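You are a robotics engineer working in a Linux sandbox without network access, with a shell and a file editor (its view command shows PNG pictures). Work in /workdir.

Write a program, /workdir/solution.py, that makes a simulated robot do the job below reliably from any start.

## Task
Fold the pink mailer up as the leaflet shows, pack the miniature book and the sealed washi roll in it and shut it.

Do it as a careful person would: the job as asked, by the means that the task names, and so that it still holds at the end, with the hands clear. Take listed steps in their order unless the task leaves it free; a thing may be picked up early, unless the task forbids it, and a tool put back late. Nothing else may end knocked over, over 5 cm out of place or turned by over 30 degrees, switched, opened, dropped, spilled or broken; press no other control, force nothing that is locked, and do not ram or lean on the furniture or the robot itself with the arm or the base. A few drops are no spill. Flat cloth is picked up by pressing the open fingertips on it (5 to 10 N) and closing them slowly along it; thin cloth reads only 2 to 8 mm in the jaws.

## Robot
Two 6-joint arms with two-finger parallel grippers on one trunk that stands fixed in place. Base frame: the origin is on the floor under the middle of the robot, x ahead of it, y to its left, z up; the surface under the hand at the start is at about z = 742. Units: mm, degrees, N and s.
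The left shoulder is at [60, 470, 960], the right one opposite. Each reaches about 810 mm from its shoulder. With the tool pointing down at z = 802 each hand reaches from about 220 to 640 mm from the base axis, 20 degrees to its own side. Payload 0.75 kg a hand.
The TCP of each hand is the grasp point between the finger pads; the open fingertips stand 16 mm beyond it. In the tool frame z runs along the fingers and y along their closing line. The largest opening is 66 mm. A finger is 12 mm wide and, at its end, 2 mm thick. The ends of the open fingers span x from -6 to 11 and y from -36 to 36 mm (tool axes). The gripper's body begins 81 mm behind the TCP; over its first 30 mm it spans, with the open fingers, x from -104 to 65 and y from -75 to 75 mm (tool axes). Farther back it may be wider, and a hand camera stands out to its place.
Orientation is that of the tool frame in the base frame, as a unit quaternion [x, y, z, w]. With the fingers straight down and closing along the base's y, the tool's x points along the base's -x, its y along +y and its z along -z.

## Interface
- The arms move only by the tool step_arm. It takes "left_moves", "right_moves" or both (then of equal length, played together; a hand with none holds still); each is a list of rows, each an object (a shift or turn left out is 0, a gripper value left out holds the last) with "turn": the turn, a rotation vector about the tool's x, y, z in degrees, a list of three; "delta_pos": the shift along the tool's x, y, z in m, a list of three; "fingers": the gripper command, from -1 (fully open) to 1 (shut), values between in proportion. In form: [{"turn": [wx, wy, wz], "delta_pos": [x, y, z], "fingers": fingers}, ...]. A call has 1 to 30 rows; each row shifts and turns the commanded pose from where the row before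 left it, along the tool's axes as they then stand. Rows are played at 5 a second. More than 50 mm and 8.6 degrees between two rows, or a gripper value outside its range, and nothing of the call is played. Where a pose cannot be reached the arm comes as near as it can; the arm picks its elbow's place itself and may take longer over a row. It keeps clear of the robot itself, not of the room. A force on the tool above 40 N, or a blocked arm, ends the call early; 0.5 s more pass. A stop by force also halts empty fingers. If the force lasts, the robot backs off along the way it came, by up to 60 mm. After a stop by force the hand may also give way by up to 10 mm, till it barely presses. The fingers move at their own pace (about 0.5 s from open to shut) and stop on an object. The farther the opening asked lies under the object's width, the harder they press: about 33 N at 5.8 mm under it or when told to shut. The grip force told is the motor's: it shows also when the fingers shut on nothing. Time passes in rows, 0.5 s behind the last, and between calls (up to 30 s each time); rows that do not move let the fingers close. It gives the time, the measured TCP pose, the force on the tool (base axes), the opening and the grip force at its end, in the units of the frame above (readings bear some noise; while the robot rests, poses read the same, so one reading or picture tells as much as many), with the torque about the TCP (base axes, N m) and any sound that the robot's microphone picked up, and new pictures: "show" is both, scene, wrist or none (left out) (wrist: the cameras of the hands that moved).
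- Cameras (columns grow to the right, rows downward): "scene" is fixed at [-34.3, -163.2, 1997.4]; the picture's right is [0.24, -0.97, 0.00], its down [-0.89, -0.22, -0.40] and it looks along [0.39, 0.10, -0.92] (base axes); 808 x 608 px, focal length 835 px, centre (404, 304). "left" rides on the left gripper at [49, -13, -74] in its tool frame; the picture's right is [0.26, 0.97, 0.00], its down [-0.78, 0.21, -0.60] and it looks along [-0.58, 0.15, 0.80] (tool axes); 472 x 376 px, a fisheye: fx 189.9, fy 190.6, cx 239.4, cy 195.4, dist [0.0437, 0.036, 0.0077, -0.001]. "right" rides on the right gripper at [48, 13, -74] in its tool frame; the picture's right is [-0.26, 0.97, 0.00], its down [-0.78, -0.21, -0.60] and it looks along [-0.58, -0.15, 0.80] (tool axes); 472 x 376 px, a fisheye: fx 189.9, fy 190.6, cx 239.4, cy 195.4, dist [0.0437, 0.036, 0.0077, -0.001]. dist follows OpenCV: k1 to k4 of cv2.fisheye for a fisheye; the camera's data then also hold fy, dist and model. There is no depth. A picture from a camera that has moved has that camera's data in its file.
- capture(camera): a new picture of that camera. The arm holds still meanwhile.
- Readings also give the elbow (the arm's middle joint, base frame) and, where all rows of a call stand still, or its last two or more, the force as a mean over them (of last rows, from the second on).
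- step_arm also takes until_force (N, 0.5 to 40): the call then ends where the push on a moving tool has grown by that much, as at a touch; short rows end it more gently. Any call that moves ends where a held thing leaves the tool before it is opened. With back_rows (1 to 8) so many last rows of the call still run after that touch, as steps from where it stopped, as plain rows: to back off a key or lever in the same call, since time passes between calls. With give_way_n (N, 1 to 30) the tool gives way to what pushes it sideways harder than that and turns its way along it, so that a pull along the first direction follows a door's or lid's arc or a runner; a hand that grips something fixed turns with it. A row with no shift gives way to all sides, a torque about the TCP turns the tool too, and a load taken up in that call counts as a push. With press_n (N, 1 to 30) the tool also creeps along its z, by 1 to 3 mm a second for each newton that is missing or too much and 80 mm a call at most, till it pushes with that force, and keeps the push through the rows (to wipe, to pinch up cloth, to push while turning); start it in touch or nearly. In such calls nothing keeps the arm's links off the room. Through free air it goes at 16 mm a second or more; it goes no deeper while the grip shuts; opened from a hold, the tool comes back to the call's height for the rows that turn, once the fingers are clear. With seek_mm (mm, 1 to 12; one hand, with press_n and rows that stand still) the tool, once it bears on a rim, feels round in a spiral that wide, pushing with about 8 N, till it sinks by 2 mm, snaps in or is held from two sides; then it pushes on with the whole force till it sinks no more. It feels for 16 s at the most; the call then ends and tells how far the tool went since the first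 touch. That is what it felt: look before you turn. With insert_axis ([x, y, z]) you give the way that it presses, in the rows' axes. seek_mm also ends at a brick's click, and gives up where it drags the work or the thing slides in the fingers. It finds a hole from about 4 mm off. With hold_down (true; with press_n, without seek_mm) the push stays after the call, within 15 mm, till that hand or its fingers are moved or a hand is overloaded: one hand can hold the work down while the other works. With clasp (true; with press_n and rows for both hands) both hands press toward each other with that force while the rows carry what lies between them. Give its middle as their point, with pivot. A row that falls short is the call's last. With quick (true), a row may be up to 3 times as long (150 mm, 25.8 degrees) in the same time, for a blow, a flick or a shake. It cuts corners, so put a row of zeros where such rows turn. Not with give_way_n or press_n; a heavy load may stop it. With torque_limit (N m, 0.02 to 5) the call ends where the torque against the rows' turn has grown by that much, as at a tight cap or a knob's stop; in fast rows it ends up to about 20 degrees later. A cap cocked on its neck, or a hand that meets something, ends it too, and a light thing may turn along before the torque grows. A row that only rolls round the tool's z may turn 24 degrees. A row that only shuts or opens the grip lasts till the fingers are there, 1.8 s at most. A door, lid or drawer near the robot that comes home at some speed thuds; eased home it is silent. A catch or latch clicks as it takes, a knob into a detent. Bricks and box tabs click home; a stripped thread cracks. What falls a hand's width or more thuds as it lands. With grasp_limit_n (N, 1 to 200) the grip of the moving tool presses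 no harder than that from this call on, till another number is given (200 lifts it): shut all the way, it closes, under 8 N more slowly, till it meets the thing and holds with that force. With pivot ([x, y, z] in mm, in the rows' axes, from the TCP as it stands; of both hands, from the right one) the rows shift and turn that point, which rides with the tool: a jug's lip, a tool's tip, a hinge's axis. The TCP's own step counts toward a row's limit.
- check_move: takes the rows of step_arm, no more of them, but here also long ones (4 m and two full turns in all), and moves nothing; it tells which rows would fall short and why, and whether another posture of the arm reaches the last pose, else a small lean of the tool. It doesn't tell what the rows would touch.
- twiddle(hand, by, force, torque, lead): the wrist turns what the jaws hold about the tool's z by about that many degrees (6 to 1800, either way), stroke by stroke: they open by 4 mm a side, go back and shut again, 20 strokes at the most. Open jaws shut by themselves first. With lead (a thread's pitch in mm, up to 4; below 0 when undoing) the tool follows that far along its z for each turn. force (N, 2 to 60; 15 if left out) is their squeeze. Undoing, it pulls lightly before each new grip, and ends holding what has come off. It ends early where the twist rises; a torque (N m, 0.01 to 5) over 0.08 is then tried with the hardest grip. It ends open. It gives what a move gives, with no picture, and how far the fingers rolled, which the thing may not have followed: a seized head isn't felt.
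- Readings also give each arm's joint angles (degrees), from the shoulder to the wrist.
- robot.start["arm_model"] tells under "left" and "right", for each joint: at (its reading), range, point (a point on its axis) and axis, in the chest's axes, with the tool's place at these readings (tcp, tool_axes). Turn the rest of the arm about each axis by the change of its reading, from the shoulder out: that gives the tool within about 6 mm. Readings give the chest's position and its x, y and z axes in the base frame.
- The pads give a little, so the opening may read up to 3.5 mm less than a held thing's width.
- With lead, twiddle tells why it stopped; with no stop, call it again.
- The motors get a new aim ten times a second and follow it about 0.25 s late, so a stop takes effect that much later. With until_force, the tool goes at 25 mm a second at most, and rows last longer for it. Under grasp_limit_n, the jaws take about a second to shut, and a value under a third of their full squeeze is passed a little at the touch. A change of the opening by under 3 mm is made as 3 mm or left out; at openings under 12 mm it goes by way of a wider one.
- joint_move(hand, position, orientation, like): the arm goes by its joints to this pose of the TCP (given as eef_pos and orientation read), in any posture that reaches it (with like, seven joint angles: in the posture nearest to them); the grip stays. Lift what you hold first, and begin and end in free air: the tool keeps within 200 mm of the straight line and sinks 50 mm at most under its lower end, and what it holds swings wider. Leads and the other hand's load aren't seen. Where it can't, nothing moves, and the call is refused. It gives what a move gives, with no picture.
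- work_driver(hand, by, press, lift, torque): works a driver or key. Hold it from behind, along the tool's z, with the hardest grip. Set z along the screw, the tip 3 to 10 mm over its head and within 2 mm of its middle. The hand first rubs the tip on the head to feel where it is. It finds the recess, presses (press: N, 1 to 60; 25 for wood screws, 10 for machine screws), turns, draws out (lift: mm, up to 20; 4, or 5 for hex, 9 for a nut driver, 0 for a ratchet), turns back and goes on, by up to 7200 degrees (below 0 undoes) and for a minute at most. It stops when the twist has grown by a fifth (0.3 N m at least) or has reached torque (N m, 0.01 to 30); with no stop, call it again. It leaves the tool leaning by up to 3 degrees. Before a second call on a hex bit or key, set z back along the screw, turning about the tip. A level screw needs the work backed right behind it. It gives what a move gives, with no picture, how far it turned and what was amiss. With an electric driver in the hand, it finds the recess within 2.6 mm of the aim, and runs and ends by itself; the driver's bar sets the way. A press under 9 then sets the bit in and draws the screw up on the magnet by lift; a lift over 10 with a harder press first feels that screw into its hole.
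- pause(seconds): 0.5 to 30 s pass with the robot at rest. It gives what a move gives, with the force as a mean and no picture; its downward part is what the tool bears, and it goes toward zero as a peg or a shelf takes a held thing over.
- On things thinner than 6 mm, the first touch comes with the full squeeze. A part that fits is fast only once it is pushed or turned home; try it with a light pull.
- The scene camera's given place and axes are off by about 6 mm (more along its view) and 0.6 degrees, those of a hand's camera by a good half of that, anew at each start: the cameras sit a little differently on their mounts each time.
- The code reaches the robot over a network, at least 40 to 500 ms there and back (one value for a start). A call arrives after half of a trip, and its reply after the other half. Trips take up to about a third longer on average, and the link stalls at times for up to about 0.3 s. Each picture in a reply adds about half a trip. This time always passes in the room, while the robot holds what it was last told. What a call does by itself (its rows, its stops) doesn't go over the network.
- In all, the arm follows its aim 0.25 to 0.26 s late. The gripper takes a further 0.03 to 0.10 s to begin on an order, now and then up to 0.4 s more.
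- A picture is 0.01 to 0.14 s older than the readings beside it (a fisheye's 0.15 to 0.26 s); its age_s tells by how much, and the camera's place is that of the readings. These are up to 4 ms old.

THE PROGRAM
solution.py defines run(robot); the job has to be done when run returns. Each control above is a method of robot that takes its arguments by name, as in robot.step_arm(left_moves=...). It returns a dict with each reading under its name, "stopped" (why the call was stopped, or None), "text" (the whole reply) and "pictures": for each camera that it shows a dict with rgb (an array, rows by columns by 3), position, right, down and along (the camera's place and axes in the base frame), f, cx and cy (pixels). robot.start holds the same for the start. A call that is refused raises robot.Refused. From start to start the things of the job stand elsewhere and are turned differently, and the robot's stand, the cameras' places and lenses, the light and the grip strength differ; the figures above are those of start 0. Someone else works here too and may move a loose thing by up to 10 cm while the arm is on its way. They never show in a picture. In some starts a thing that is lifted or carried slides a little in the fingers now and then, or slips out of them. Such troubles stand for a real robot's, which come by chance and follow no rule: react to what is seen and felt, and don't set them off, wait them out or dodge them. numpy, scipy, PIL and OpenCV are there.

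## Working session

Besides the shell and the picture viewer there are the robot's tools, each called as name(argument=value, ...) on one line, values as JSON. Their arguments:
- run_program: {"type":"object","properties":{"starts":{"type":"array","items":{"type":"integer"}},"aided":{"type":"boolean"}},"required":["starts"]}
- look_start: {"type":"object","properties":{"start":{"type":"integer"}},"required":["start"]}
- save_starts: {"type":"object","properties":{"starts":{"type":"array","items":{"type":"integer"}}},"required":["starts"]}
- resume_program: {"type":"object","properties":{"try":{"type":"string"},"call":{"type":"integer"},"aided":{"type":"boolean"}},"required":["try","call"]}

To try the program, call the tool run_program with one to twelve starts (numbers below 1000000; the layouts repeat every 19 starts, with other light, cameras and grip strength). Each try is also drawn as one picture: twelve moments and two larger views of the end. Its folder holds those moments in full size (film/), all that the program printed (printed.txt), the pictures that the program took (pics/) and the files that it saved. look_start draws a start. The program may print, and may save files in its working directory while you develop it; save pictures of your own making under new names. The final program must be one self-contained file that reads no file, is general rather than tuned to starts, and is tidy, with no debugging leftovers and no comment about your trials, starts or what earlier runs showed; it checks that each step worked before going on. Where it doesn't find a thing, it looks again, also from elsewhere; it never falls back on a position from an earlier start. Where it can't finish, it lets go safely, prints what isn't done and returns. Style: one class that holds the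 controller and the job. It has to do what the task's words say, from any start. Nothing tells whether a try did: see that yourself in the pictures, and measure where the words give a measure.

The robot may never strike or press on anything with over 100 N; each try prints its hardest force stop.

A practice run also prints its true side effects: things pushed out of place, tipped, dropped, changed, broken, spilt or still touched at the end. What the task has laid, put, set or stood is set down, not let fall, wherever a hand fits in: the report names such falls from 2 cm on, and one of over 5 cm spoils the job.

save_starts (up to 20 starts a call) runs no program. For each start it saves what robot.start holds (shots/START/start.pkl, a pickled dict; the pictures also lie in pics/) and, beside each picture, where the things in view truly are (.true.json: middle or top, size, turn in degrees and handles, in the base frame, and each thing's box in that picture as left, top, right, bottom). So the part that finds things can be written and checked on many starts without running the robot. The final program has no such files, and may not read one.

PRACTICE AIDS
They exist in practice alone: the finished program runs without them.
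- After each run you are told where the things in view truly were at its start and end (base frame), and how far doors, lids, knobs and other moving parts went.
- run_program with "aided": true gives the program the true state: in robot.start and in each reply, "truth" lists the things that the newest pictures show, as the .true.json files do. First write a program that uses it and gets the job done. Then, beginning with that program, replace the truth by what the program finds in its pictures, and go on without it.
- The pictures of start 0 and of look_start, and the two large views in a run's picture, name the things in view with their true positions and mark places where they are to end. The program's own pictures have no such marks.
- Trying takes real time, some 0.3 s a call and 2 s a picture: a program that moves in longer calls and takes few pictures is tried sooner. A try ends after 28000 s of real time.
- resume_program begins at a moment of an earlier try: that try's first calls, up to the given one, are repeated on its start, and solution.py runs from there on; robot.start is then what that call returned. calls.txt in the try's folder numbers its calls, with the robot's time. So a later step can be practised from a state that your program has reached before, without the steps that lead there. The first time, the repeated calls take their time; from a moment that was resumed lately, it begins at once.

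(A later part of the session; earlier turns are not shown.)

```bash
cd /workdir && ls -la . dev tmp runs marks && cat dev/core.py
```

```text
.:
total 48
drwxr-xr-x  9 agent agent 4096 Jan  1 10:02 .
drwxr-xr-x 22 root  root  4096 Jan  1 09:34 ..
drwxr-xr-x  3 agent agent 4096 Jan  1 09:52 dev
-rw-r--r--  1 agent agent  325 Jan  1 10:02 dry.py
drwxr-xr-x  2 agent agent 4096 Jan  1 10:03 marks
drwxr-xr-x  2 agent agent 4096 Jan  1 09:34 pics
drwxr-xr-x 12 agent agent 4096 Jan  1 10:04 runs
drwxr-xr-x 21 agent agent 4096 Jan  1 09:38 shots
-rw-r--r--  1 agent agent  980 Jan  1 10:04 solution.py
drwxr-xr-x  3 agent agent 4096 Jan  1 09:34 start0
drwxr-xr-x  2 agent agent 4096 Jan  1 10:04 tmp

dev:
total 52
drwxr-xr-x 3 agent agent  4096 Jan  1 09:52 .
drwxr-xr-x 9 agent agent  4096 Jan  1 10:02 ..
drwxr-xr-x 2 agent agent  4096 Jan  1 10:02 __pycache__
-rw-r--r-- 1 agent agent  1484 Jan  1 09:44 cam.py
-rw-r--r-- 1 agent agent 17990 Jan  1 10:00 core.py
-rw-r--r-- 1 agent agent  3772 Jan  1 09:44 fit.py
-rw-r--r-- 1 agent agent  4632 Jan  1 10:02 harness.py
-rw-r--r-- 1 agent agent  1757 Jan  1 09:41 kin.py

marks:
total 88
drwxr-xr-x 2 agent agent  4096 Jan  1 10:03 .
drwxr-xr-x 9 agent agent  4096 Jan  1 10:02 ..
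-rw-r--r-- 1 agent agent 15279 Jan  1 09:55 26.6_[403.9,185.1,878.7]_[400.5,-63.3,889.9].pkl
-rw-r--r-- 1 agent agent 15279 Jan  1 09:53 29.2_[405.0,185.2,879.9]_[400.7,-62.3,889.4].pkl
-rw-r--r-- 1 agent agent 15277 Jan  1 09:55 39.3_[316.1,103.7,755.7]_[314.6,-158.8,769.1].pkl
-rw-r--r-- 1 agent agent 15311 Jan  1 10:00 52.8_[358.4,137.4,755.7]_[245.3,4.1,834.9].pkl
-rw-r--r-- 1 agent agent 15311 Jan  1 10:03 53.2_[367.8,136.4,756.6]_[240.5,8.5,833.5].pkl

runs:
total 48
drwxr-xr-x 12 agent agent 4096 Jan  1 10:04 .
drwxr-xr-x  9 agent agent 4096 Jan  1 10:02 ..
drwxr-xr-x  4 agent agent 4096 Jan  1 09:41 002_start0
drwxr-xr-x  4 agent agent 4096 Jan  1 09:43 003_start6
drwxr-xr-x  4 agent agent 4096 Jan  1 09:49 004_start9
drwxr-xr-x  4 agent agent 4096 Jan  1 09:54 005_start10
drwxr-xr-x  4 agent agent 4096 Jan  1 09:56 006_start10
drwxr-xr-x  3 agent agent 4096 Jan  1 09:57 007_start10
drwxr-xr-x  3 agent agent 4096 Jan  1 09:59 008_start10
drwxr-xr-x  4 agent agent 4096 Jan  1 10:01 009_start10
drwxr-xr-x  4 agent agent 4096 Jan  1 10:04 010_start10
drwxr-xr-x  3 agent agent 4096 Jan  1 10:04 011_start10

tmp:
total 68728
drwxr-xr-x 2 agent agent     4096 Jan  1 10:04 .
drwxr-xr-x 9 agent agent     4096 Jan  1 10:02 ..
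-rw-r--r-- 1 agent agent   405848 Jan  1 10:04 a.png
-rw-r--r-- 1 agent agent  4265124 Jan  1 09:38 all1.png
-rw-r--r-- 1 agent agent  4205179 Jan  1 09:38 all2.png
-rw-r--r-- 1 agent agent      829 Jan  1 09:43 an1.py
-rw-r--r-- 1 agent agent      853 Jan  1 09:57 an10.py
-rw-r--r-- 1 agent agent      333 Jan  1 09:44 an2.py
-rw-r--r-- 1 agent agent     1213 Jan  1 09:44 an3.py
-rw-r--r-- 1 agent agent     2162 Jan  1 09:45 an4.py
-rw-r--r-- 1 agent agent     1530 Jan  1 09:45 an5.py
-rw-r--r-- 1 agent agent     1054 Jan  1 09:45 an6.py
-rw-r--r-- 1 agent agent     1018 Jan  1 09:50 an7.py
-rw-r--r-- 1 agent agent     2697 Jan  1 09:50 an8.py
-rw-r--r-- 1 agent agent     1596 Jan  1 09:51 an9.py
-rw-r--r-- 1 agent agent  5216528 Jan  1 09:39 avg.npy
-rw-r--r-- 1 agent agent  1516493 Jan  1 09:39 avg.png
-rw-r--r-- 1 agent agent  1304415 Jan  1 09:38 blank.png
-rw-r--r-- 1 agent agent    38983 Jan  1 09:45 cal6.pkl
-rw-r--r-- 1 agent agent     1309 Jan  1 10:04 exp_front.py
-rw-r--r-- 1 agent agent     1466 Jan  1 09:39 geo.py
-rw-r--r-- 1 agent agent  1777693 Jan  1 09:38 leaf.png
-rw-r--r-- 1 agent agent  2974526 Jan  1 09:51 occ_open.npy
-rw-r--r-- 1 agent agent  2974526 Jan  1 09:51 occ_shut.npy
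-rw-r--r-- 1 agent agent     2045 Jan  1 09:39 rect.py
-rw-r--r-- 1 agent agent     4331 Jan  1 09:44 res3.pkl
-rw-r--r-- 1 agent agent 45599905 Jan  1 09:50 views9.pkl
import numpy as np, cv2
from scipy.spatial.transform import Rotation

HANDS = ('left', 'right')
SIDE = {'left': 1, 'right': -1}
JOINTS = [0, 1, 3, 4, 5, 6]
TABLE = 742.0
CARD = 2.6
TIP = np.array([2.5, 0.0, 16.0])
UP = np.array([0.0, 0.0, 1.0])


def unit(v):
    v = np.asarray(v, float)
    return v / np.linalg.norm(v)


def turn(vector):
    """Rotation matrix of a rotation vector in degrees."""
    return cv2.Rodrigues(np.radians(np.asarray(vector, float)))[0]


def angles_of(matrix):
    """Rotation vector of a rotation matrix, in degrees."""
    return Rotation.from_matrix(matrix).as_rotvec(degrees=True)


def frame(axes=np.eye(3), origin=(0, 0, 0)):
    pose = np.eye(4)
    pose[:3, :3], pose[:3, 3] = axes, origin
    return pose


def inverse(pose):
    return frame(pose[:3, :3].T, -pose[:3, :3].T @ pose[:3, 3])


def carry(pose, points):
    return np.asarray(points, float) @ pose[:3, :3].T + pose[:3, 3]


def nudge(pose, by):
    """The pose shifted by by[:3] and turned about its own origin by by[3:]."""
    return frame(turn(by[3:6]) @ pose[:3, :3], pose[:3, 3] + by[:3])


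def gap(pose, origin):
    """The six numbers that nudge origin onto pose."""
    return np.r_[pose[:3, 3] - origin[:3, 3], angles_of(pose[:3, :3] @ origin[:3, :3].T)]


def aim(point, along, camera_side, at=TIP):
    """Tool pose with the tool's point `at` on `point` and the fingers pointing `along`."""
    z = unit(along)
    x = unit(np.asarray(camera_side, float) - z * np.dot(camera_side, z))
    axes = np.array([x, np.cross(z, x), z]).T
    return frame(axes, np.asarray(point, float) - axes @ at)


def sample(image, pixels):
    flat = pixels.reshape(-1, 1, 2).astype(np.float32)
    parts = [cv2.remap(image, flat[i:i + 30000], None, cv2.INTER_LINEAR) for i in range(0, len(flat), 30000)]
    return np.concatenate(parts).reshape(pixels.shape[:-1] + image.shape[2:]) if parts else np.zeros(pixels.shape[:-1] + image.shape[2:])


def lens(picture, points):
    """Pixels of points given in the camera's own axes."""
    focal = np.array([picture['f'], picture.get('fy', picture['f'])])
    centre = np.array([picture['cx'], picture['cy']]) - 0.5
    if picture.get('model') != 'fisheye':
        return points[..., :2] / np.maximum(points[..., 2:], 1) * focal + centre
    radius = np.hypot(points[..., 0], points[..., 1]) + 1e-9
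    angle = np.arctan2(radius, points[..., 2])
    bent = angle * np.polyval(np.r_[np.array(picture['dist'])[::-1], 1], np.minimum(angle ** 2, 2.5))
    return points[..., :2] * (bent / radius)[..., None] * focal + centre


HALF = [(-102.5,0),(-104,5.5),(-107.5,8.8),(-112.5,10),(-112.5,85),(-111,85),(-110,110),(-96,135),(-59,135),(-56,132),(-56,88),(-53,88),(-53,147),(-50,147),(-47,211),
      (47,211),(50,147),(53,147),(53,88),(56,88),(56,132),(59,135),(96,135),(110,110),(111,85),(114,80),(117,88),(124,100),(134,111),(161,127),(195,127),(212,77),(217,77),(218,73),(251,73),(261,70.5),(269,63),(271.5,53),(271.5,0)]
OUTLINE = np.array(HALF + [(u, -v) for u, v in HALF[-2:0:-1]], float)
SLOT = {'scene': 3, 'left': 9, 'right': 21}


def along_edges(polygon, step=5.0, trim=2.0):
    points, ways = [], []
    for a, b in zip(polygon, np.roll(polygon, -1, 0)):
        length = np.linalg.norm(b - a)
        if length > 2 * trim + 1:
            count = max(1, int((length - 2 * trim) / step))
            for t in trim + (np.arange(count) + 0.5) * (length - 2 * trim) / count:
                points.append(np.r_[a + (b - a) * t / length, 0])
                ways.append(np.r_[(b - a) / length, 0])
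    return np.array(points), np.array(ways)


class Core:
    def __init__(self, robot):
        self.robot = robot
        self.now = robot.start
        self.chain = {}
        chest = np.round(robot.start['chest position'])
        for hand in HANDS:
            model = robot.start['arm_model'][hand]
            self.chain[hand] = dict(
                zero=np.array(model['at'])[JOINTS], limits=np.array(model['range'])[JOINTS],
                points=np.array(model['point'])[JOINTS] + chest,
                axes=np.array([unit(a) for a in np.array(model['axis'])[JOINTS]]),
                tool=frame(Rotation.from_matrix(np.array(model['tool_axes']).T).as_matrix(), np.array(model['tcp']) + chest))
        self.state = np.zeros(33)
        self.spread = np.diag(np.r_[40, 40, 5, [6] * 3, [0.6] * 3, ([0.6, 0.4, 0.6, 2, 2, 2] + [2.5] * 3 + [0.35] * 3) * 2] ** 2)
        self.command, self.goal, self.plan, self.drift = {}, {}, {}, {}
        self.lag = {h: np.r_[np.zeros(6), 0.9, 0.3, 0.2, 0.65, 0.37, 0.2, 0.15, 0.2] for h in HANDS}
        self.lag_spread = {h: np.diag(np.r_[[0.1] * 6, 0.5, 0.3, 0.07, 0.15, 0.1, 0.07, 0.07, 0.07] ** 2) for h in HANDS}
        self.grip = {h: -1.0 for h in HANDS}

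    # ---- kinematics
    def forward(self, hand, joints):
        """Tool pose, its Jacobian (mm and degrees per degree) and the joints' places."""
        chain = self.chain[hand]
        pose, axes, points = np.eye(4), [], []
        for axis, point, angle in zip(chain['axes'], chain['points'], joints - chain['zero']):
            axes.append(pose[:3, :3] @ axis)
            points.append(carry(pose, point))
            spin = turn(axis * angle)
            pose = pose @ frame(spin, point - spin @ point)
        pose = pose @ chain['tool']
        axes, points = np.array(axes), np.array(points)
        return pose, np.vstack([np.radians(np.cross(axes, pose[:3, 3] - points)).T, axes.T]), points

    def solve(self, hand, target, joints):
        """Joint angles near the given ones that bring the tool to the target, and what is missing."""
        weight = np.array([1, 1, 1, 3, 3, 3.0])
        limits = self.chain[hand]['limits']
        for _ in range(50):
            pose, jacobian, _ = self.forward(hand, joints)
            miss = gap(target, pose) * weight
            if np.abs(miss).max() < 0.02:
                break
            jacobian = jacobian * weight[:, None]
            step = np.linalg.solve(jacobian.T @ jacobian + 0.01 * np.eye(6), jacobian.T @ miss)
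            joints = np.clip(joints + step / max(1, np.abs(step).max() / 20), limits[:, 0], limits[:, 1])
        return joints, np.abs(miss).max()

    def offsets(self, hand, state=None):
        return (self.state if state is None else state)[SLOT[hand]:SLOT[hand] + 6]

    def read_joints(self, hand, reply=None):
        return np.array((reply or self.now)[hand + '_joint angles'])[JOINTS]

    def read_pose(self, hand, reply=None):
        reply = reply or self.now
        return frame(Rotation.from_quat(reply[hand + '_orientation']).as_matrix(), reply[hand + '_eef_pos'])

    def true_pose(self, hand, state=None, reply=None):
        joints = self.read_joints(hand, reply)
        fix = self.forward(hand, joints + self.offsets(hand, state))[0] @ inverse(self.forward(hand, joints)[0])
        return fix @ self.read_pose(hand, reply)

    def box(self, state=None):
        state = self.state if state is None else state
        return frame(turn([0, 0, state[2]]), [state[0], state[1], TABLE])

    def tip(self, hand, at=TIP):
        return carry(inverse(self.box()) @ self.true_pose(hand), at)

    # ---- motion
    def lag_terms(self, hand, joints, drift):
        pose, jacobian, points = self.forward(hand, joints)
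        load = [np.linalg.norm((points[4] + points[2] - 2 * points[1])[:2]) / 720, np.linalg.norm((points[4] - points[2])[:2]) / 320]
        terms = np.hstack([np.eye(6), np.eye(6)[:, 1:3] * load, -np.diag(drift)])
        return pose, jacobian, terms

    def anchor(self, hand, target):
        """Go by the joints to a pose in free air; this also fixes the commanded pose."""
        like = [SIDE[hand] * 0 + 30, 10, 0, 95, 0, 75, 30]
        before = self.read_joints(hand)
        self.now = self.robot.joint_move(hand=hand, position=target[:3, 3].tolist(), like=like,
                                         orientation=Rotation.from_matrix(target[:3, :3]).as_quat().tolist())
        self.command[hand] = target
        self.plan[hand] = self.read_joints(hand)
        self.drift[hand] = np.clip((self.plan[hand] - before) / 2, -1, 1)
        self.goal[hand] = self.true_pose(hand)

    def row(self, hand, goal, grip, firm=False):
        joints, miss = self.solve(hand, goal, self.plan[hand] + self.offsets(hand))
        if miss > 2:
            print('OUT OF REACH', hand, goal[:3, 3].round(), round(miss, 1), joints.round())
        joints = joints - self.offsets(hand)
        if not firm:
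            self.drift[hand] = np.clip(self.drift[hand] + (joints - self.plan[hand]) / 0.1, -1, 1)
        self.plan[hand], self.goal[hand] = joints, goal
        pose, jacobian, terms = self.lag_terms(hand, joints, self.drift[hand])
        command = nudge(pose, -jacobian @ terms @ self.lag[hand])
        step = inverse(self.command[hand]) @ command
        self.command[hand] = command
        return {'delta_pos': (step[:3, 3] / 1000).tolist(), 'turn': angles_of(step[:3, :3]).tolist(), 'fingers': float(grip)}

    def move(self, speed=25.0, rest=0, free=False, show='none', grip=None, firm=False, **ways):
        """Lead the hands through their waypoints (tool poses in the box's frame), speed in mm a row."""
        box = self.box()
        ways = {h: [box @ w for w in (way if isinstance(way, list) else [way])] for h, way in ways.items()}
        rows = {h: [] for h in ways}
        for hand in ways:
            if grip is not None:
                self.grip[hand] = grip[hand] if isinstance(grip, dict) else grip
        for leg in range(max(map(len, ways.values()))):
            tips = {h: self.goal[h] @ frame(origin=TIP) for h in ways}
            spans = {h: gap(way[min(leg, len(way) - 1)] @ frame(origin=TIP), tips[h]) for h, way in ways.items()}
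            count = max(max(np.linalg.norm(s[:3]) / speed, np.linalg.norm(s[3:]) / min(6.0, 1.5 + speed / 4)) for s in spans.values())
            count = max(1, int(np.ceil(count - 1e-6)))
            for k in range(1, count + 1):
                for hand in ways:
                    rows[hand].append(self.row(hand, nudge(tips[hand], spans[hand] * k / count) @ frame(origin=-TIP), self.grip[hand], firm))
            self.audit()
        for hand in ways:
            rows[hand] += [{'fingers': float(self.grip[hand])}] * rest
        total = len(next(iter(rows.values())))
        for first in range(0, total, 30):
            last = first + 30 >= total
            self.now = self.robot.step_arm(show=show if last else 'none', **{h + '_moves': r[first:first + 30] for h, r in rows.items()})
            if self.now['stopped']:
                print('STOPPED', self.now['stopped'])
                raise RuntimeError(self.now['stopped'])
        if free:
            for hand in ways:
                self.learn_lag(hand)

    def audit(self):
        import harness
        d, low = harness.clearance(self)
        if d < 10 or min(low) < 15:
            print('CLOSE', round(d), np.round(low))

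    def press(self, hand, point, along, side, force, at=TIP):
        """Come down on a point of the box's frame until the push has grown by about that force."""
        point = np.array(point, float)
        self.move(free=True, **{hand: aim(point + UP * 14, along, side, at)})
        self.move(speed=4, free=True, rest=2, **{hand: aim(point + UP * 6, along, side, at)})
        idle = self.now[hand + '_ft_force'][2]
        height = 6 - (self.tip(hand, at)[2] - point[2] - 6) - 3.5
        for _ in range(10):
            self.move(speed=4, rest=2, firm=True, **{hand: aim(point + UP * height, along, side, at)})
            push = self.now[hand + '_ft_force'][2] - idle
            if push > force - 1.2:
                break
            height -= 1.5 if push < 2 else min(1.5, (force - push) / 3)
        return height, push

    def learn_lag(self, hand):
        _, jacobian, terms = self.lag_terms(hand, self.plan[hand], self.drift[hand])
        sees = jacobian @ terms
        miss = gap(self.read_pose(hand), self.command[hand]) - sees @ self.lag[hand]
        spread = self.lag_spread[hand] + np.diag(np.r_[[0.03] * 6, np.zeros(8)] ** 2)
        noise = jacobian @ jacobian.T * 0.15 ** 2 + np.diag([0.3] * 3 + [0.1] * 3) ** 2
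        gain = spread @ sees.T @ np.linalg.inv(sees @ spread @ sees.T + noise)
        self.lag[hand] = self.lag[hand] + gain @ miss
        self.lag_spread[hand] = spread - gain @ sees @ spread

    # ---- vision
    def view(self, name, reply=None):
        picture = dict((reply or self.robot.capture(camera=name))['pictures'][name])
        rgb = picture['rgb'].astype(np.float32)
        light = rgb.mean(2)
        red = cv2.GaussianBlur((rgb[..., 0] - rgb[..., 1]) / (3 * light + 30), (0, 0), 1.5)
        light = cv2.GaussianBlur(light, (0, 0), 1.0)
        axes = Rotation.from_matrix(np.array([picture[k] for k in ('right', 'down', 'along')]).T).as_matrix()
        picture.update(name=name, reply=self.now, given=frame(axes, picture['position']), contrast=rgb[..., 0] - rgb[..., 1],
                       pink=((red > 0.05) & (light > 70)).astype(np.float32),
                       mat=((red < -0.06) & (light > 25)).astype(np.float32))
        return picture

    def camera(self, view, state=None):
        state = self.state if state is None else state
        name, slot = view['name'], SLOT[view['name']]
        if name == 'scene':
            return nudge(view['given'], state[slot:slot + 6])
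        mount = nudge(inverse(self.read_pose(name, view['reply'])) @ view['given'], state[slot + 6:slot + 12])
        return self.true_pose(name, state, view['reply']) @ mount

    def project(self, view, points, state=None):
        return lens(view, carry(inverse(self.camera(view, state)), points))

    def find_blank(self, view):
        cell = 4.0
        xs, ys = np.arange(-50, 900, cell), np.arange(-650, 650, cell)
        pixels = self.project(view, np.stack(np.broadcast_arrays(xs[:, None], ys[None], TABLE), -1))
        chart = sample(view['pink'], pixels) - sample(view['mat'], pixels)
        best = (-1e9,)
        for yaw in range(-60, 61, 2):
            shape = np.zeros((161, 161), np.uint8)
            corners = OUTLINE @ turn([0, 0, yaw])[:2, :2].T / cell + 80
            cv2.fillPoly(shape, [np.round(corners[:, ::-1] * 16).astype(np.int32)], 1, shift=4)
            mask = 2.0 * shape - cv2.dilate(shape, np.ones((9, 9), np.uint8))
            score = cv2.matchTemplate(chart, mask.astype(np.float32), cv2.TM_CCORR) / np.abs(mask).sum()
            i, j = np.unravel_index(score.argmax(), score.shape)
            best = max(best, (score[i, j], xs[i + 80], ys[j + 80], yaw))
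        return best

    def fit_blank(self, view, windows):
        points, ways = along_edges(OUTLINE)
        points = points + [0, 0, CARD]
        prior, state, known = self.state, self.state.copy(), np.linalg.inv(self.spread)
        for window in windows:
            place = lambda p, s: self.project(view, carry(self.box(s), p), s)
            pixels = place(points, state)
            tangent = place(points + ways * 0.5, state) - pixels
            normal = tangent[:, ::-1] * [1, -1] / (np.linalg.norm(tangent, axis=1, keepdims=True) + 1e-9)
            normal *= np.sign(((place(points + np.cross(UP, ways) * 0.5, state) - pixels) * normal).sum(1))[:, None]
            steps = np.arange(-window - 3, window + 3.1, 0.5)
            line = pixels[:, None] + normal[:, None] * steps[:, None]
            contrast, pink, mat = (sample(view[k], line) for k in ('contrast', 'pink', 'mat'))
            steps = steps[6:-6]
            strength = (contrast[:, 4:-8] - contrast[:, 8:-4]) * (pink[:, :-12] > 0.5) * (mat[:, 12:] > 0.5) * (1 - 0.3 * np.abs(steps) / window)
            index = np.clip(strength.argmax(1), 1, len(steps) - 2)
            a, b, c = (strength[np.arange(len(index)), index + k] for k in (-1, 0, 1))
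            shift = steps[index] + 0.5 * np.clip((a - c) / (2 * (a - 2 * b + c) - 1e-9), -0.5, 0.5)
            seen = b > 15
            found = (pixels + normal * shift[:, None])[seen]
            miss = lambda s: ((place(points[seen], s) - found) * normal[seen]).sum(1)
            error = miss(state)
            slope = np.array([(miss(state + d) - error) / 0.01 for d in np.eye(len(state)) * 0.01]).T
            step = np.zeros(len(state))
            for _ in range(3):
                weight = 1 / (1 + ((error + slope @ step) / (window / 4)) ** 2) / 1.5 ** 2
                info = known + slope.T @ (slope * weight[:, None])
                step = -np.linalg.solve(info, slope.T @ (weight * error) + known @ (state - prior))
            state = state + step
        self.state, self.spread = state, np.linalg.inv(info)
        return seen.sum(), np.median(np.abs(error + slope @ step))

    def calibrate(self):
        for hand in HANDS:
            self.anchor(hand, aim([330, 420 * SIDE[hand], 960], -UP, [-1, 0, 0]))
        scene = self.view('scene')
        score, *self.state[:3] = self.find_blank(scene)
        print('blank', round(float(score), 2), self.state[:3], self.fit_blank(scene, (6, 3, 2)))
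        stations = [((60, 150, 170), (0.1, -0.3), (0, -1)), ((130, 130, 100), (0, 0), (0.3, -1)), ((60, 130, 90), (0.1, -0.7), (0.1, -1)),
                    ((-30, 120, 90), (0.6, -0.2), (-1, 0.3)), ((20, 140, 100), (-0.2, -0.1), (-1, -0.7)), ((90, 120, 130), (0.3, -0.4), (-1, -0.2))]
        for k, (place, lean, side) in enumerate(stations):
            ways = {}
            for hand in HANDS:
                m = np.array([1, SIDE[hand], 1])
                back = self.box()[:3, :3].T
                ways[hand] = aim(m * place, back @ (m * [*lean, -1]), back @ (m * [*side, 0]))
            self.move(rest=2, free=True, show='wrist', grip=-1, **ways)
            for hand in HANDS:
                miss = gap(self.true_pose(hand), self.goal[hand])[:3].round(1)
                print(hand, miss, self.fit_blank(self.view(hand, self.now), (24, 12, 6, 3, 2) if k < 2 else (8, 4, 2)))
        print(self.state.round(2))
```

```bash
cd /workdir && cat dev/harness.py && cat dry.py && cat solution.py
```

```text
import pickle,os,glob,numpy as np
np.set_printoptions(precision=1,suppress=True,linewidth=200)
class Wrap:
    def __init__(s,r,n=0): s.r=r;s.start=r.start;s.Refused=r.Refused;s.n=n;s.truth={}
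    def __getattr__(s,k):
        f=getattr(s.r,k)
        def g(**a):
            s.n+=1;o=f(**a)
            for t in o.get('truth',None) or []: s.truth[t['name']]=dict(t,n=s.n)
            return o
        return g
def mark(j,name):
    r=j.robot;j.now=r.pause(seconds=.5)
    d={k:v for k,v in j.__dict__.items() if k not in('robot','now')}
    key=f"{j.now['clock']}_{j.now['left_eef_pos']}_{j.now['right_eef_pos']}".replace(' ','')
    os.makedirs('/workdir/marks',exist_ok=True)
    pickle.dump((name,r.n,d),open(f'/workdir/marks/{key}.pkl','wb'));print('MARK',name,'call',r.n)
def begin(cls,robot):
    s=robot.start
    if s['clock']==0: return cls(Wrap(robot)),None
    def dist(f):
        c,l,r=map(eval,os.path.basename(f)[:-4].split('_'))
        return abs(c-s['clock'])*3+np.linalg.norm(np.r_[l,r]-np.r_[s['left_eef_pos'],s['right_eef_pos']])
    f=min(glob.glob('/workdir/marks/*.pkl'),key=dist)
    name,n,d=pickle.load(open(f,'rb'));print('RESUME',name,round(dist(f),1))
    j=cls.__new__(cls);j.__dict__.update(d);j.robot=Wrap(robot,n);j.now=s
    return j,name
def truth(j,label='',cam='scene'):
    if cam: j.robot.capture(camera=cam)
    t={k:v for k,v in j.robot.truth.items() if v['n']>=j.robot.n-(0 if cam else 1)}
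    ab=lambda n:n.replace('pink mailer ','').replace('left ','L').replace('right ','R').replace(' wall','').replace(' ','')
    m=t.get('pink mailer',{})
    print(f'[{j.robot.n}]',label,m.get('centre'),m.get('yaw'),m.get('tilt'),' '.join(f"{ab(k)}={v['now']:.0f}" for k,v in sorted(t.items()) if 'now' in v and abs(v['now'])>.6))
def st(j,label=''):
    B=j.box()[:3,:3]
    print(f'  ({j.robot.n})',label,*[f"{h[0]} {j.tip(h)} F{B.T@j.now[h+'_ft_force']}" for h in('left','right')],[l for l in j.now['text'].split('\n') if 'sound' in l or 'heard' in l] or '')
LOG=[]
def log(j,tag=''):
    LOG.append(dict(tag=tag,now={k:v for k,v in j.now.items() if k not in('pictures','truth')},cmd=dict(j.command),goal=dict(j.goal),plan=dict(j.plan),drift=dict(j.drift),lag=dict(j.lag),state=j.state))
    pickle.dump((j.chain,LOG),open('log.pkl','wb'))
from core import *
from scipy.spatial import cKDTree
def _box(x,y,z,s=10):
    g=[np.linspace(a,b,max(2,int((b-a)/s)+1)) for a,b in(x,y,z)]
    P=np.stack(np.meshgrid(*g,indexing='ij'),-1);m=np.ones(P.shape[:3],bool);m[1:-1,1:-1,1:-1]=0
    return P[m]
BODY=np.vstack([_box((-35,33),(-75,75),(-105,-70)),_box((33,62),(-22,22),(-95,-72)),_box((-108,-35),(-23,23),(-150,-85)),_box((-35,35),(-35,35),(-230,-105))])
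def fingers(op):
    P=[]
    for d in (0,3,7,12,18,25,32,39,46,56,66,76):
        w=min(2.7+.42*d,28);t=min(1.5+.52*d,28);c=2.5*max(0,1-d/80)
        for x in np.linspace(-w,w,max(2,int(w/3)+1)):
            for y in (0,t/2,t):
                for sg in(1,-1): P.append((c+x,sg*(y+op/2),16-d))
    return np.array(P)
def cloud(X,grip): return carry(X,np.vstack([BODY,fingers(33*(1-grip))]))
def clearance(j):
    c={h:cloud(j.goal[h],j.grip[h]) for h in HANDS}
    return cKDTree(c['left']).query(c['right'])[0].min(),[carry(j.goal[h],BODY)[:,2].min()-TABLE for h in HANDS]
class Fake:
    """kinematic stand-in for dry runs"""
    class Refused(Exception): pass
    def __init__(s,j): s.j=j;s.n=0;s.truth={};s.t=0;s.start=None
    def reply(s):
        j=s.j;o={'stopped':None,'text':'','clock':s.t,'pictures':{}}
        for h in HANDS:
            X=j.forward(h,j.plan[h])[0];z=min(carry(j.goal[h],TIP+[0,y*16.5*(1-j.grip[h]),0])[2] for y in(-1,1))-TABLE
            o.update({h+'_eef_pos':X[:3,3].tolist(),h+'_orientation':Rotation.from_matrix(X[:3,:3]).as_quat().tolist(),h+'_joint angles':np.insert(j.plan[h],2,0).tolist(),h+'_ft_force':[0,0,max(0,2-z)*3],h+'_opening':33*(1-j.grip[h]),h+'_torque':[0,0,0],h+'_grip_force':0})
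        return o
    def step_arm(s,**a):
        s.n+=1
        for h in HANDS:
            for r in a.get(h+'_moves',[]):
                if np.linalg.norm(r.get('delta_pos',[0]))>.05 or np.linalg.norm(r.get('turn',[0]))>8.6: print('ROW TOO LONG')
        s.t+=.5+.2*max(len(a.get(h+'_moves',[])) for h in HANDS);return s.reply()
    def capture(s,**a): s.n+=1;return s.reply()
    def pause(s,**a): s.n+=1;return s.reply()
def dry(cls,name):
    f=max((f for f in glob.glob('/workdir/marks/*.pkl') if pickle.load(open(f,'rb'))[0]==name),key=os.path.getmtime)
    j=cls.__new__(cls);j.__dict__.update(pickle.load(open(f,'rb'))[2]);j.robot=Fake(j);j.now=j.robot.reply();j.learn_lag=lambda h:None
    return j
import sys;sys.path.insert(0,'/workdir/dev')
import harness,solution
solution.mark=solution.st=solution.truth=solution.log=lambda *a,**k:None
J=[]
def b(cls,robot): J.append(harness.dry(cls,sys.argv[1]));return J[0],sys.argv[1]
solution.begin=b
solution.run(None);print('dry ok',J[0].robot.n,'calls',round(J[0].robot.t),'s')
import sys; sys.path.insert(0,'/workdir/dev')
from core import *
from harness import *
def run(robot):
    j,at=begin(Core,robot)
    def chk(h,X):
        c=j.command[h];n=12;g=gap(X,c);rows=[];p=c
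        for k in range(1,n+1):
            Y=nudge(c,g*k/n);D=inverse(p)@Y;p=Y
            rows.append({'delta_pos':(D[:3,3]/1000).tolist(),'turn':angles_of(D[:3,:3]).tolist()})
        return j.robot.check_move(**{h+'_moves':rows})['text']
    import re
    j.move(left=aim([0,350,200],[0,0,-1],[-1,0,0]))
    for x in (170,200,230):
      for y in (-150,0,100):
        o=[]
        for a in (0,15,30,45):
            X=aim([x,y,744],[np.sin(np.radians(a)),0,-np.cos(np.radians(a))],[0,-1,0])
            t=chk('right',X);m=re.findall(r'\(row (\d+): ([^;]*)',t)
            o.append(m[0] if m else t[:12])
        print(x,y,o)
    print(t)
    j.move(right=aim([-116,-55,50],[.64,0,-.77],[0,-1,0]))
    print({k:v for k,v in j.now.items() if k not in robot.start and k!='text'})
```

View /workdir/start0/pics/000_scene.png

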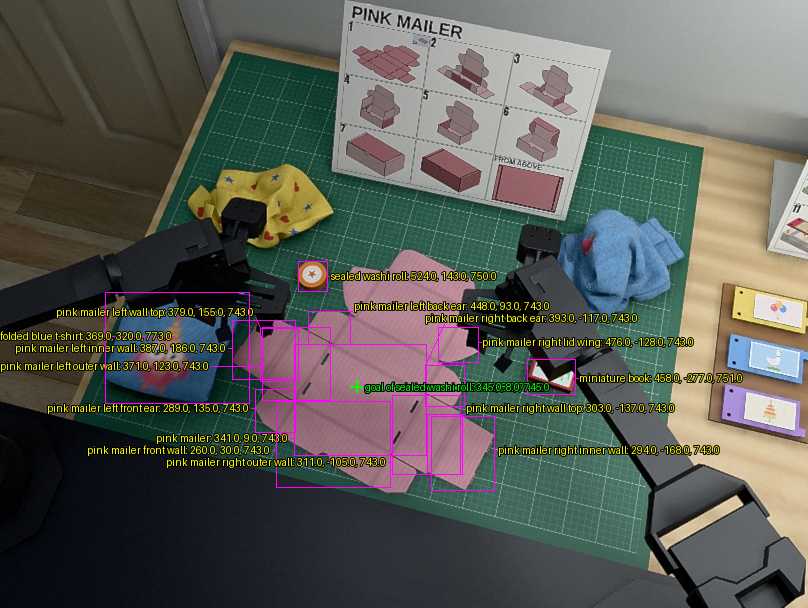

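```bash
cd /workdir && cat tmp/exp_front.py && cat runs/011_start10/printed.txt | head -40 && ls runs/006_start10 runs/006_start10/* | head -60 && cat shots/10/pics/*scene*.true.json | head -c 5000
```

```text
import sys; sys.path.insert(0,'/workdir/dev')
from core import *
from harness import *
def run(robot):
    j,at=begin(Core,robot)
    F=np.array([2.5,33,16.])
    S=[0,-1,0]
    def R(u,z,a): return aim([u,-55,z],[np.sin(np.radians(a)),0,-np.cos(np.radians(a))],[0,-1,0],F)
    print(R(0,0,40)[:3,:3])
    j.move(free=True,grip={'left':1,'right':-1},left=aim([42,70,50],[-.5,-.35,-1],[-.3,1,0]),right=R(-116,50,40));st(j,'pre')
    print(j.press('left',[42,70,CARD],[-.5,-.35,-1],[-.3,1,0],10));st(j)
    a=np.radians(40)
    h,p=j.press('right',[-116,-55,0],[np.sin(a),0,-np.cos(a)],[0,-1,0],3,F);st(j,(h,p,j.tip('right',F)))
    mark(j,'down')
    for u,z in ((-114,h),(-112,h+.5),(-110,h+1),(-108,h+2),(-106,h+4),(-104,h+8),(-100,15),(-92,22)):
        j.move(speed=2,right=R(u,z,40));st(j,(u,z,j.tip('right',F)))
    truth(j,cam='right')
    for ang in (30,60,90,110,130,145):
        way=lambda b,d=0:R(-54-38*np.cos(np.radians(b))-d*np.sin(np.radians(b)),38*np.sin(np.radians(b))-d*np.cos(np.radians(b))+1,min(40,max(90-b,5)))
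        j.move(speed=5,right=[way(b) for b in np.arange(max(30,ang-60),ang+1,5)]);st(j,ang);truth(j,'held',cam='right')
        j.move(speed=8,right=[way(b) for b in np.arange(ang,max(ang-61,19),-10)]);truth(j,'back',cam='right')
    j.robot.pause(seconds=10);truth(j,'wait')
RESUME cal 0.4
170 -150 [('9', "the arm would meet the robot's body"), ('9', "the arm would meet the robot's body"), ('8', "the arm would meet the robot's body"), ('8', "the arm would meet the robot's body")]
170 0 [('9', "the arm would meet the robot's body"), ('9', "the arm would meet the robot's body"), ('8', "the arm would meet the robot's body"), ('8', "the arm would meet the robot's body")]
170 100 [('9', "the arm would meet the robot's body"), ('9', "the arm would meet the robot's body"), ('8', "the arm would meet the robot's body"), ('8', "the arm would meet the robot's body")]
200 -150 [('10', "the arm would meet the robot's body"), ('9', "the arm would meet the robot's body"), ('9', "the arm would meet the robot's body"), ('8', "the arm would meet the robot's body")]
200 0 [('10', "the arm would meet the robot's body"), ('9', "the arm would meet the robot's body"), ('9', "the arm would meet the robot's body"), ('8', "the arm would meet the robot's body")]
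200 100 [('10', "the arm would meet the robot's body"), ('9', "the arm would meet the robot's body"), ('9', "the arm would meet the robot's body"), ('8', "the arm would meet the robot's body")]
230 -150 [('12', "the arm would meet the robot's body"), ('11', "the arm would meet the robot's body"), ('10', "the arm would meet the robot's body"), ('9', "the arm would meet the robot's body")]
230 0 [('12', "the arm would meet the robot's body"), ('11', "the arm would meet the robot's body"), ('10', "the arm would meet the robot's body"), ('9', "the arm would meet the robot's body")]
230 100 [('12', "the arm would meet the robot's body"), ('11', "the arm would meet the robot's body"), ('10', "the arm would meet the robot's body"), ('9', "the arm would meet the robot's body")]
right hand would fall short: row 9, 10, 11, 12 (row 9: the arm would meet the robot's body; short by 24.0 mm and 9.0 degrees; no clear posture reaches the last pose from here)
{'right hand out of reach, approached as far as the arm can': "row 14 (row 14: the arm would meet the robot's body; short by 7.0 mm and 3.0 degrees)", "right joints allow a turn about the tool's z of": [120.0, 0.0]}
runs/006_start10/calls.txt
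runs/006_start10/film.png
runs/006_start10/printed.txt
runs/006_start10/solution.py

runs/006_start10:
calls.txt
film
film.png
pics
printed.txt
solution.py

runs/006_start10/film:
00_0s.png
01_3s.png
02_10s.png
03_19s.png
04_25s.png
05_31s.png
06_31s.png
07_36s.png
08_42s.png
09_48s.png
10_53s.png
11_53s.png

runs/006_start10/pics:
000_left.json
000_left.png
000_right.json
000_right.png
000_scene.json
000_scene.png
003_scene.json
003_scene.png
004_left.json
004_left.png
004_right.json
004_right.png
005_left.json
005_left.png
005_right.json
005_right.png
007_left.json
007_left.png
007_right.json
007_right.png
008_left.json
008_left.png
008_right.json
008_right.png
010_left.json
010_left.png
010_right.json
010_right.png
011_left.json
011_left.png
011_right.json
011_right.png
{"time_s": 0.0, "things": [{"name": "pink mailer", "centre": [316.0, 61.0, 743.0], "size": [176.0, 108.0, 3.0], "yaw": -92.0, "tilt": 0, "foot_top_z": [742.0, 745.0], "box": [322, 320, 424, 389]}, {"name": "miniature book", "centre": [476.0, -193.0, 751.0], "size": [52.0, 70.0, 18.0], "yaw": 166.0, "tilt": 0, "foot_top_z": [742.0, 760.0], "box": [513, 262, 539, 294]}, {"name": "pink mailer inside", "top": [320.0, 61.0, 745.0], "size": [132.0, 81.0], "yaw": -92.0}, {"name": "sealed washi roll", "centre": [553.0, 236.0, 750.0], "size": [48.0, 48.0, 16.0], "yaw": -68.0, "tilt": 0, "foot_top_z": [742.0, 758.0], "box": [273, 207, 300, 235]}, {"name": "pink mailer left inner wall", "centre": [322.0, 244.0, 743.0], "handles": [[323.0, 265.0, 743.0]], "moves": "turns", "axis": [1.0, -0.03, 0.0], "pivot": [321.0, 215.0, 743.0], "now": 0.0, "shut_open": [90.0, 0.0], "box": [254, 318, 292, 375]}, {"name": "pink mailer left wall top", "centre": [321.0, 212.0, 743.0], "moves": "turns", "axis": [1.0, -0.03, 0.0], "pivot":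 [321.0, 208.0, 743.0], "now": 0.0, "shut_open": [90.0, 0.0], "box": [286, 319, 295, 376]}, {"name": "pink mailer left back ear", "centre": [402.0, 167.0, 743.0], "handles": [[398.0, 186.0, 743.0]], "moves": "turns", "axis": [1.0, -0.03, 0.0], "pivot": [403.0, 143.0, 743.0], "now": 0.0, "shut_open": [90.0, 0.0], "box": [303, 290, 333, 319]}, {"name": "pink mailer left outer wall", "centre": [320.0, 179.0, 743.0], "moves": "turns", "axis": [1.0, -0.03, 0.0], "pivot": [319.0, 149.0, 743.0], "now": -0.0, "shut_open": [90.0, 0.0], "box": [289, 317, 328, 380]}, {"name": "folded blue t-shirt", "centre": [369.0, 420.0, 773.0], "size": [189.0, 229.0, 21.0], "yaw": -89.0, "tilt": 0, "foot_top_z": [763.0, 784.0], "box": [122, 252, 227, 377]}, {"name": "pink mailer left lid wing", "centre": [485.0, 154.0, 743.0], "handles": [[497.0, 175.0, 743.0]], "moves": "turns", "axis": [1.0, -0.03, 0.0], "pivot": [482.0, 133.0, 743.0], "now": 0.0, "shut_open": [90.0, 0.0], "box": [313, 237, 342, 288]}, {"name": "pink mailer left front ear", "centre": [238.0, 172.0, 743.0], "handles": [[242.0, 191.0, 743.0]], "moves": "turns", "axis": [1.0, -0.03, 0.0], "pivot": [235.0, 149.0, 743.0], "now": -0.0, "shut_open": [90.0, 0.0], "box": [294, 380, 324, 412]}, {"name": "folded blue t-shirt", "centre": [379.0, 424.0, 752.0], "size": [189.0, 229.0, 21.0], "yaw": -91.0, "tilt": 0, "foot_top_z": [740.0, 764.0], "box": [130, 250, 183, 261]}, {"name": "pink mailer right wall top", "centre": [311.0, -90.0, 743.0], "moves": "turns", "axis": [-1.0, 0.03, 0.0], "pivot": [312.0, -86.0, 743.0], "now": 0.0, "shut_open": [90.0, 0.0], "box": [452, 349, 458, 390]}, {"name": "pink mailer right inner wall", "centre": [310.0, -122.0, 743.0], "handles": [[310.0, -143.0, 743.0]], "moves": "turns", "axis": [-1.0, 0.03, 0.0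], "pivot": [311.0, -93.0, 743.0], "now": 0.0, "shut_open": [90.0, 0.0], "box": [455, 350, 489, 391]}, {"name": "pink mailer right outer wall", "centre": [312.0, -57.0, 743.0], "moves": "turns", "axis": [-1.0, 0.03, 0.0], "pivot": [313.0, -27.0, 743.0], "now": -0.0, "shut_open": [90.0, 0.0], "box": [419, 328, 454, 392]}, {"name": "pink mailer right back ear", "centre": [395.0, -50.0, 743.0], "handles": [[390.0, -68.0, 743.0]], "moves": "turns", "axis": [-1.0, 0.03, 0.0], "pivot": [398.0, -26.0, 743.0], "now": 0.0, "shut_open": [90.0, 0.0], "box": [422, 298, 442, 328]}]}
```

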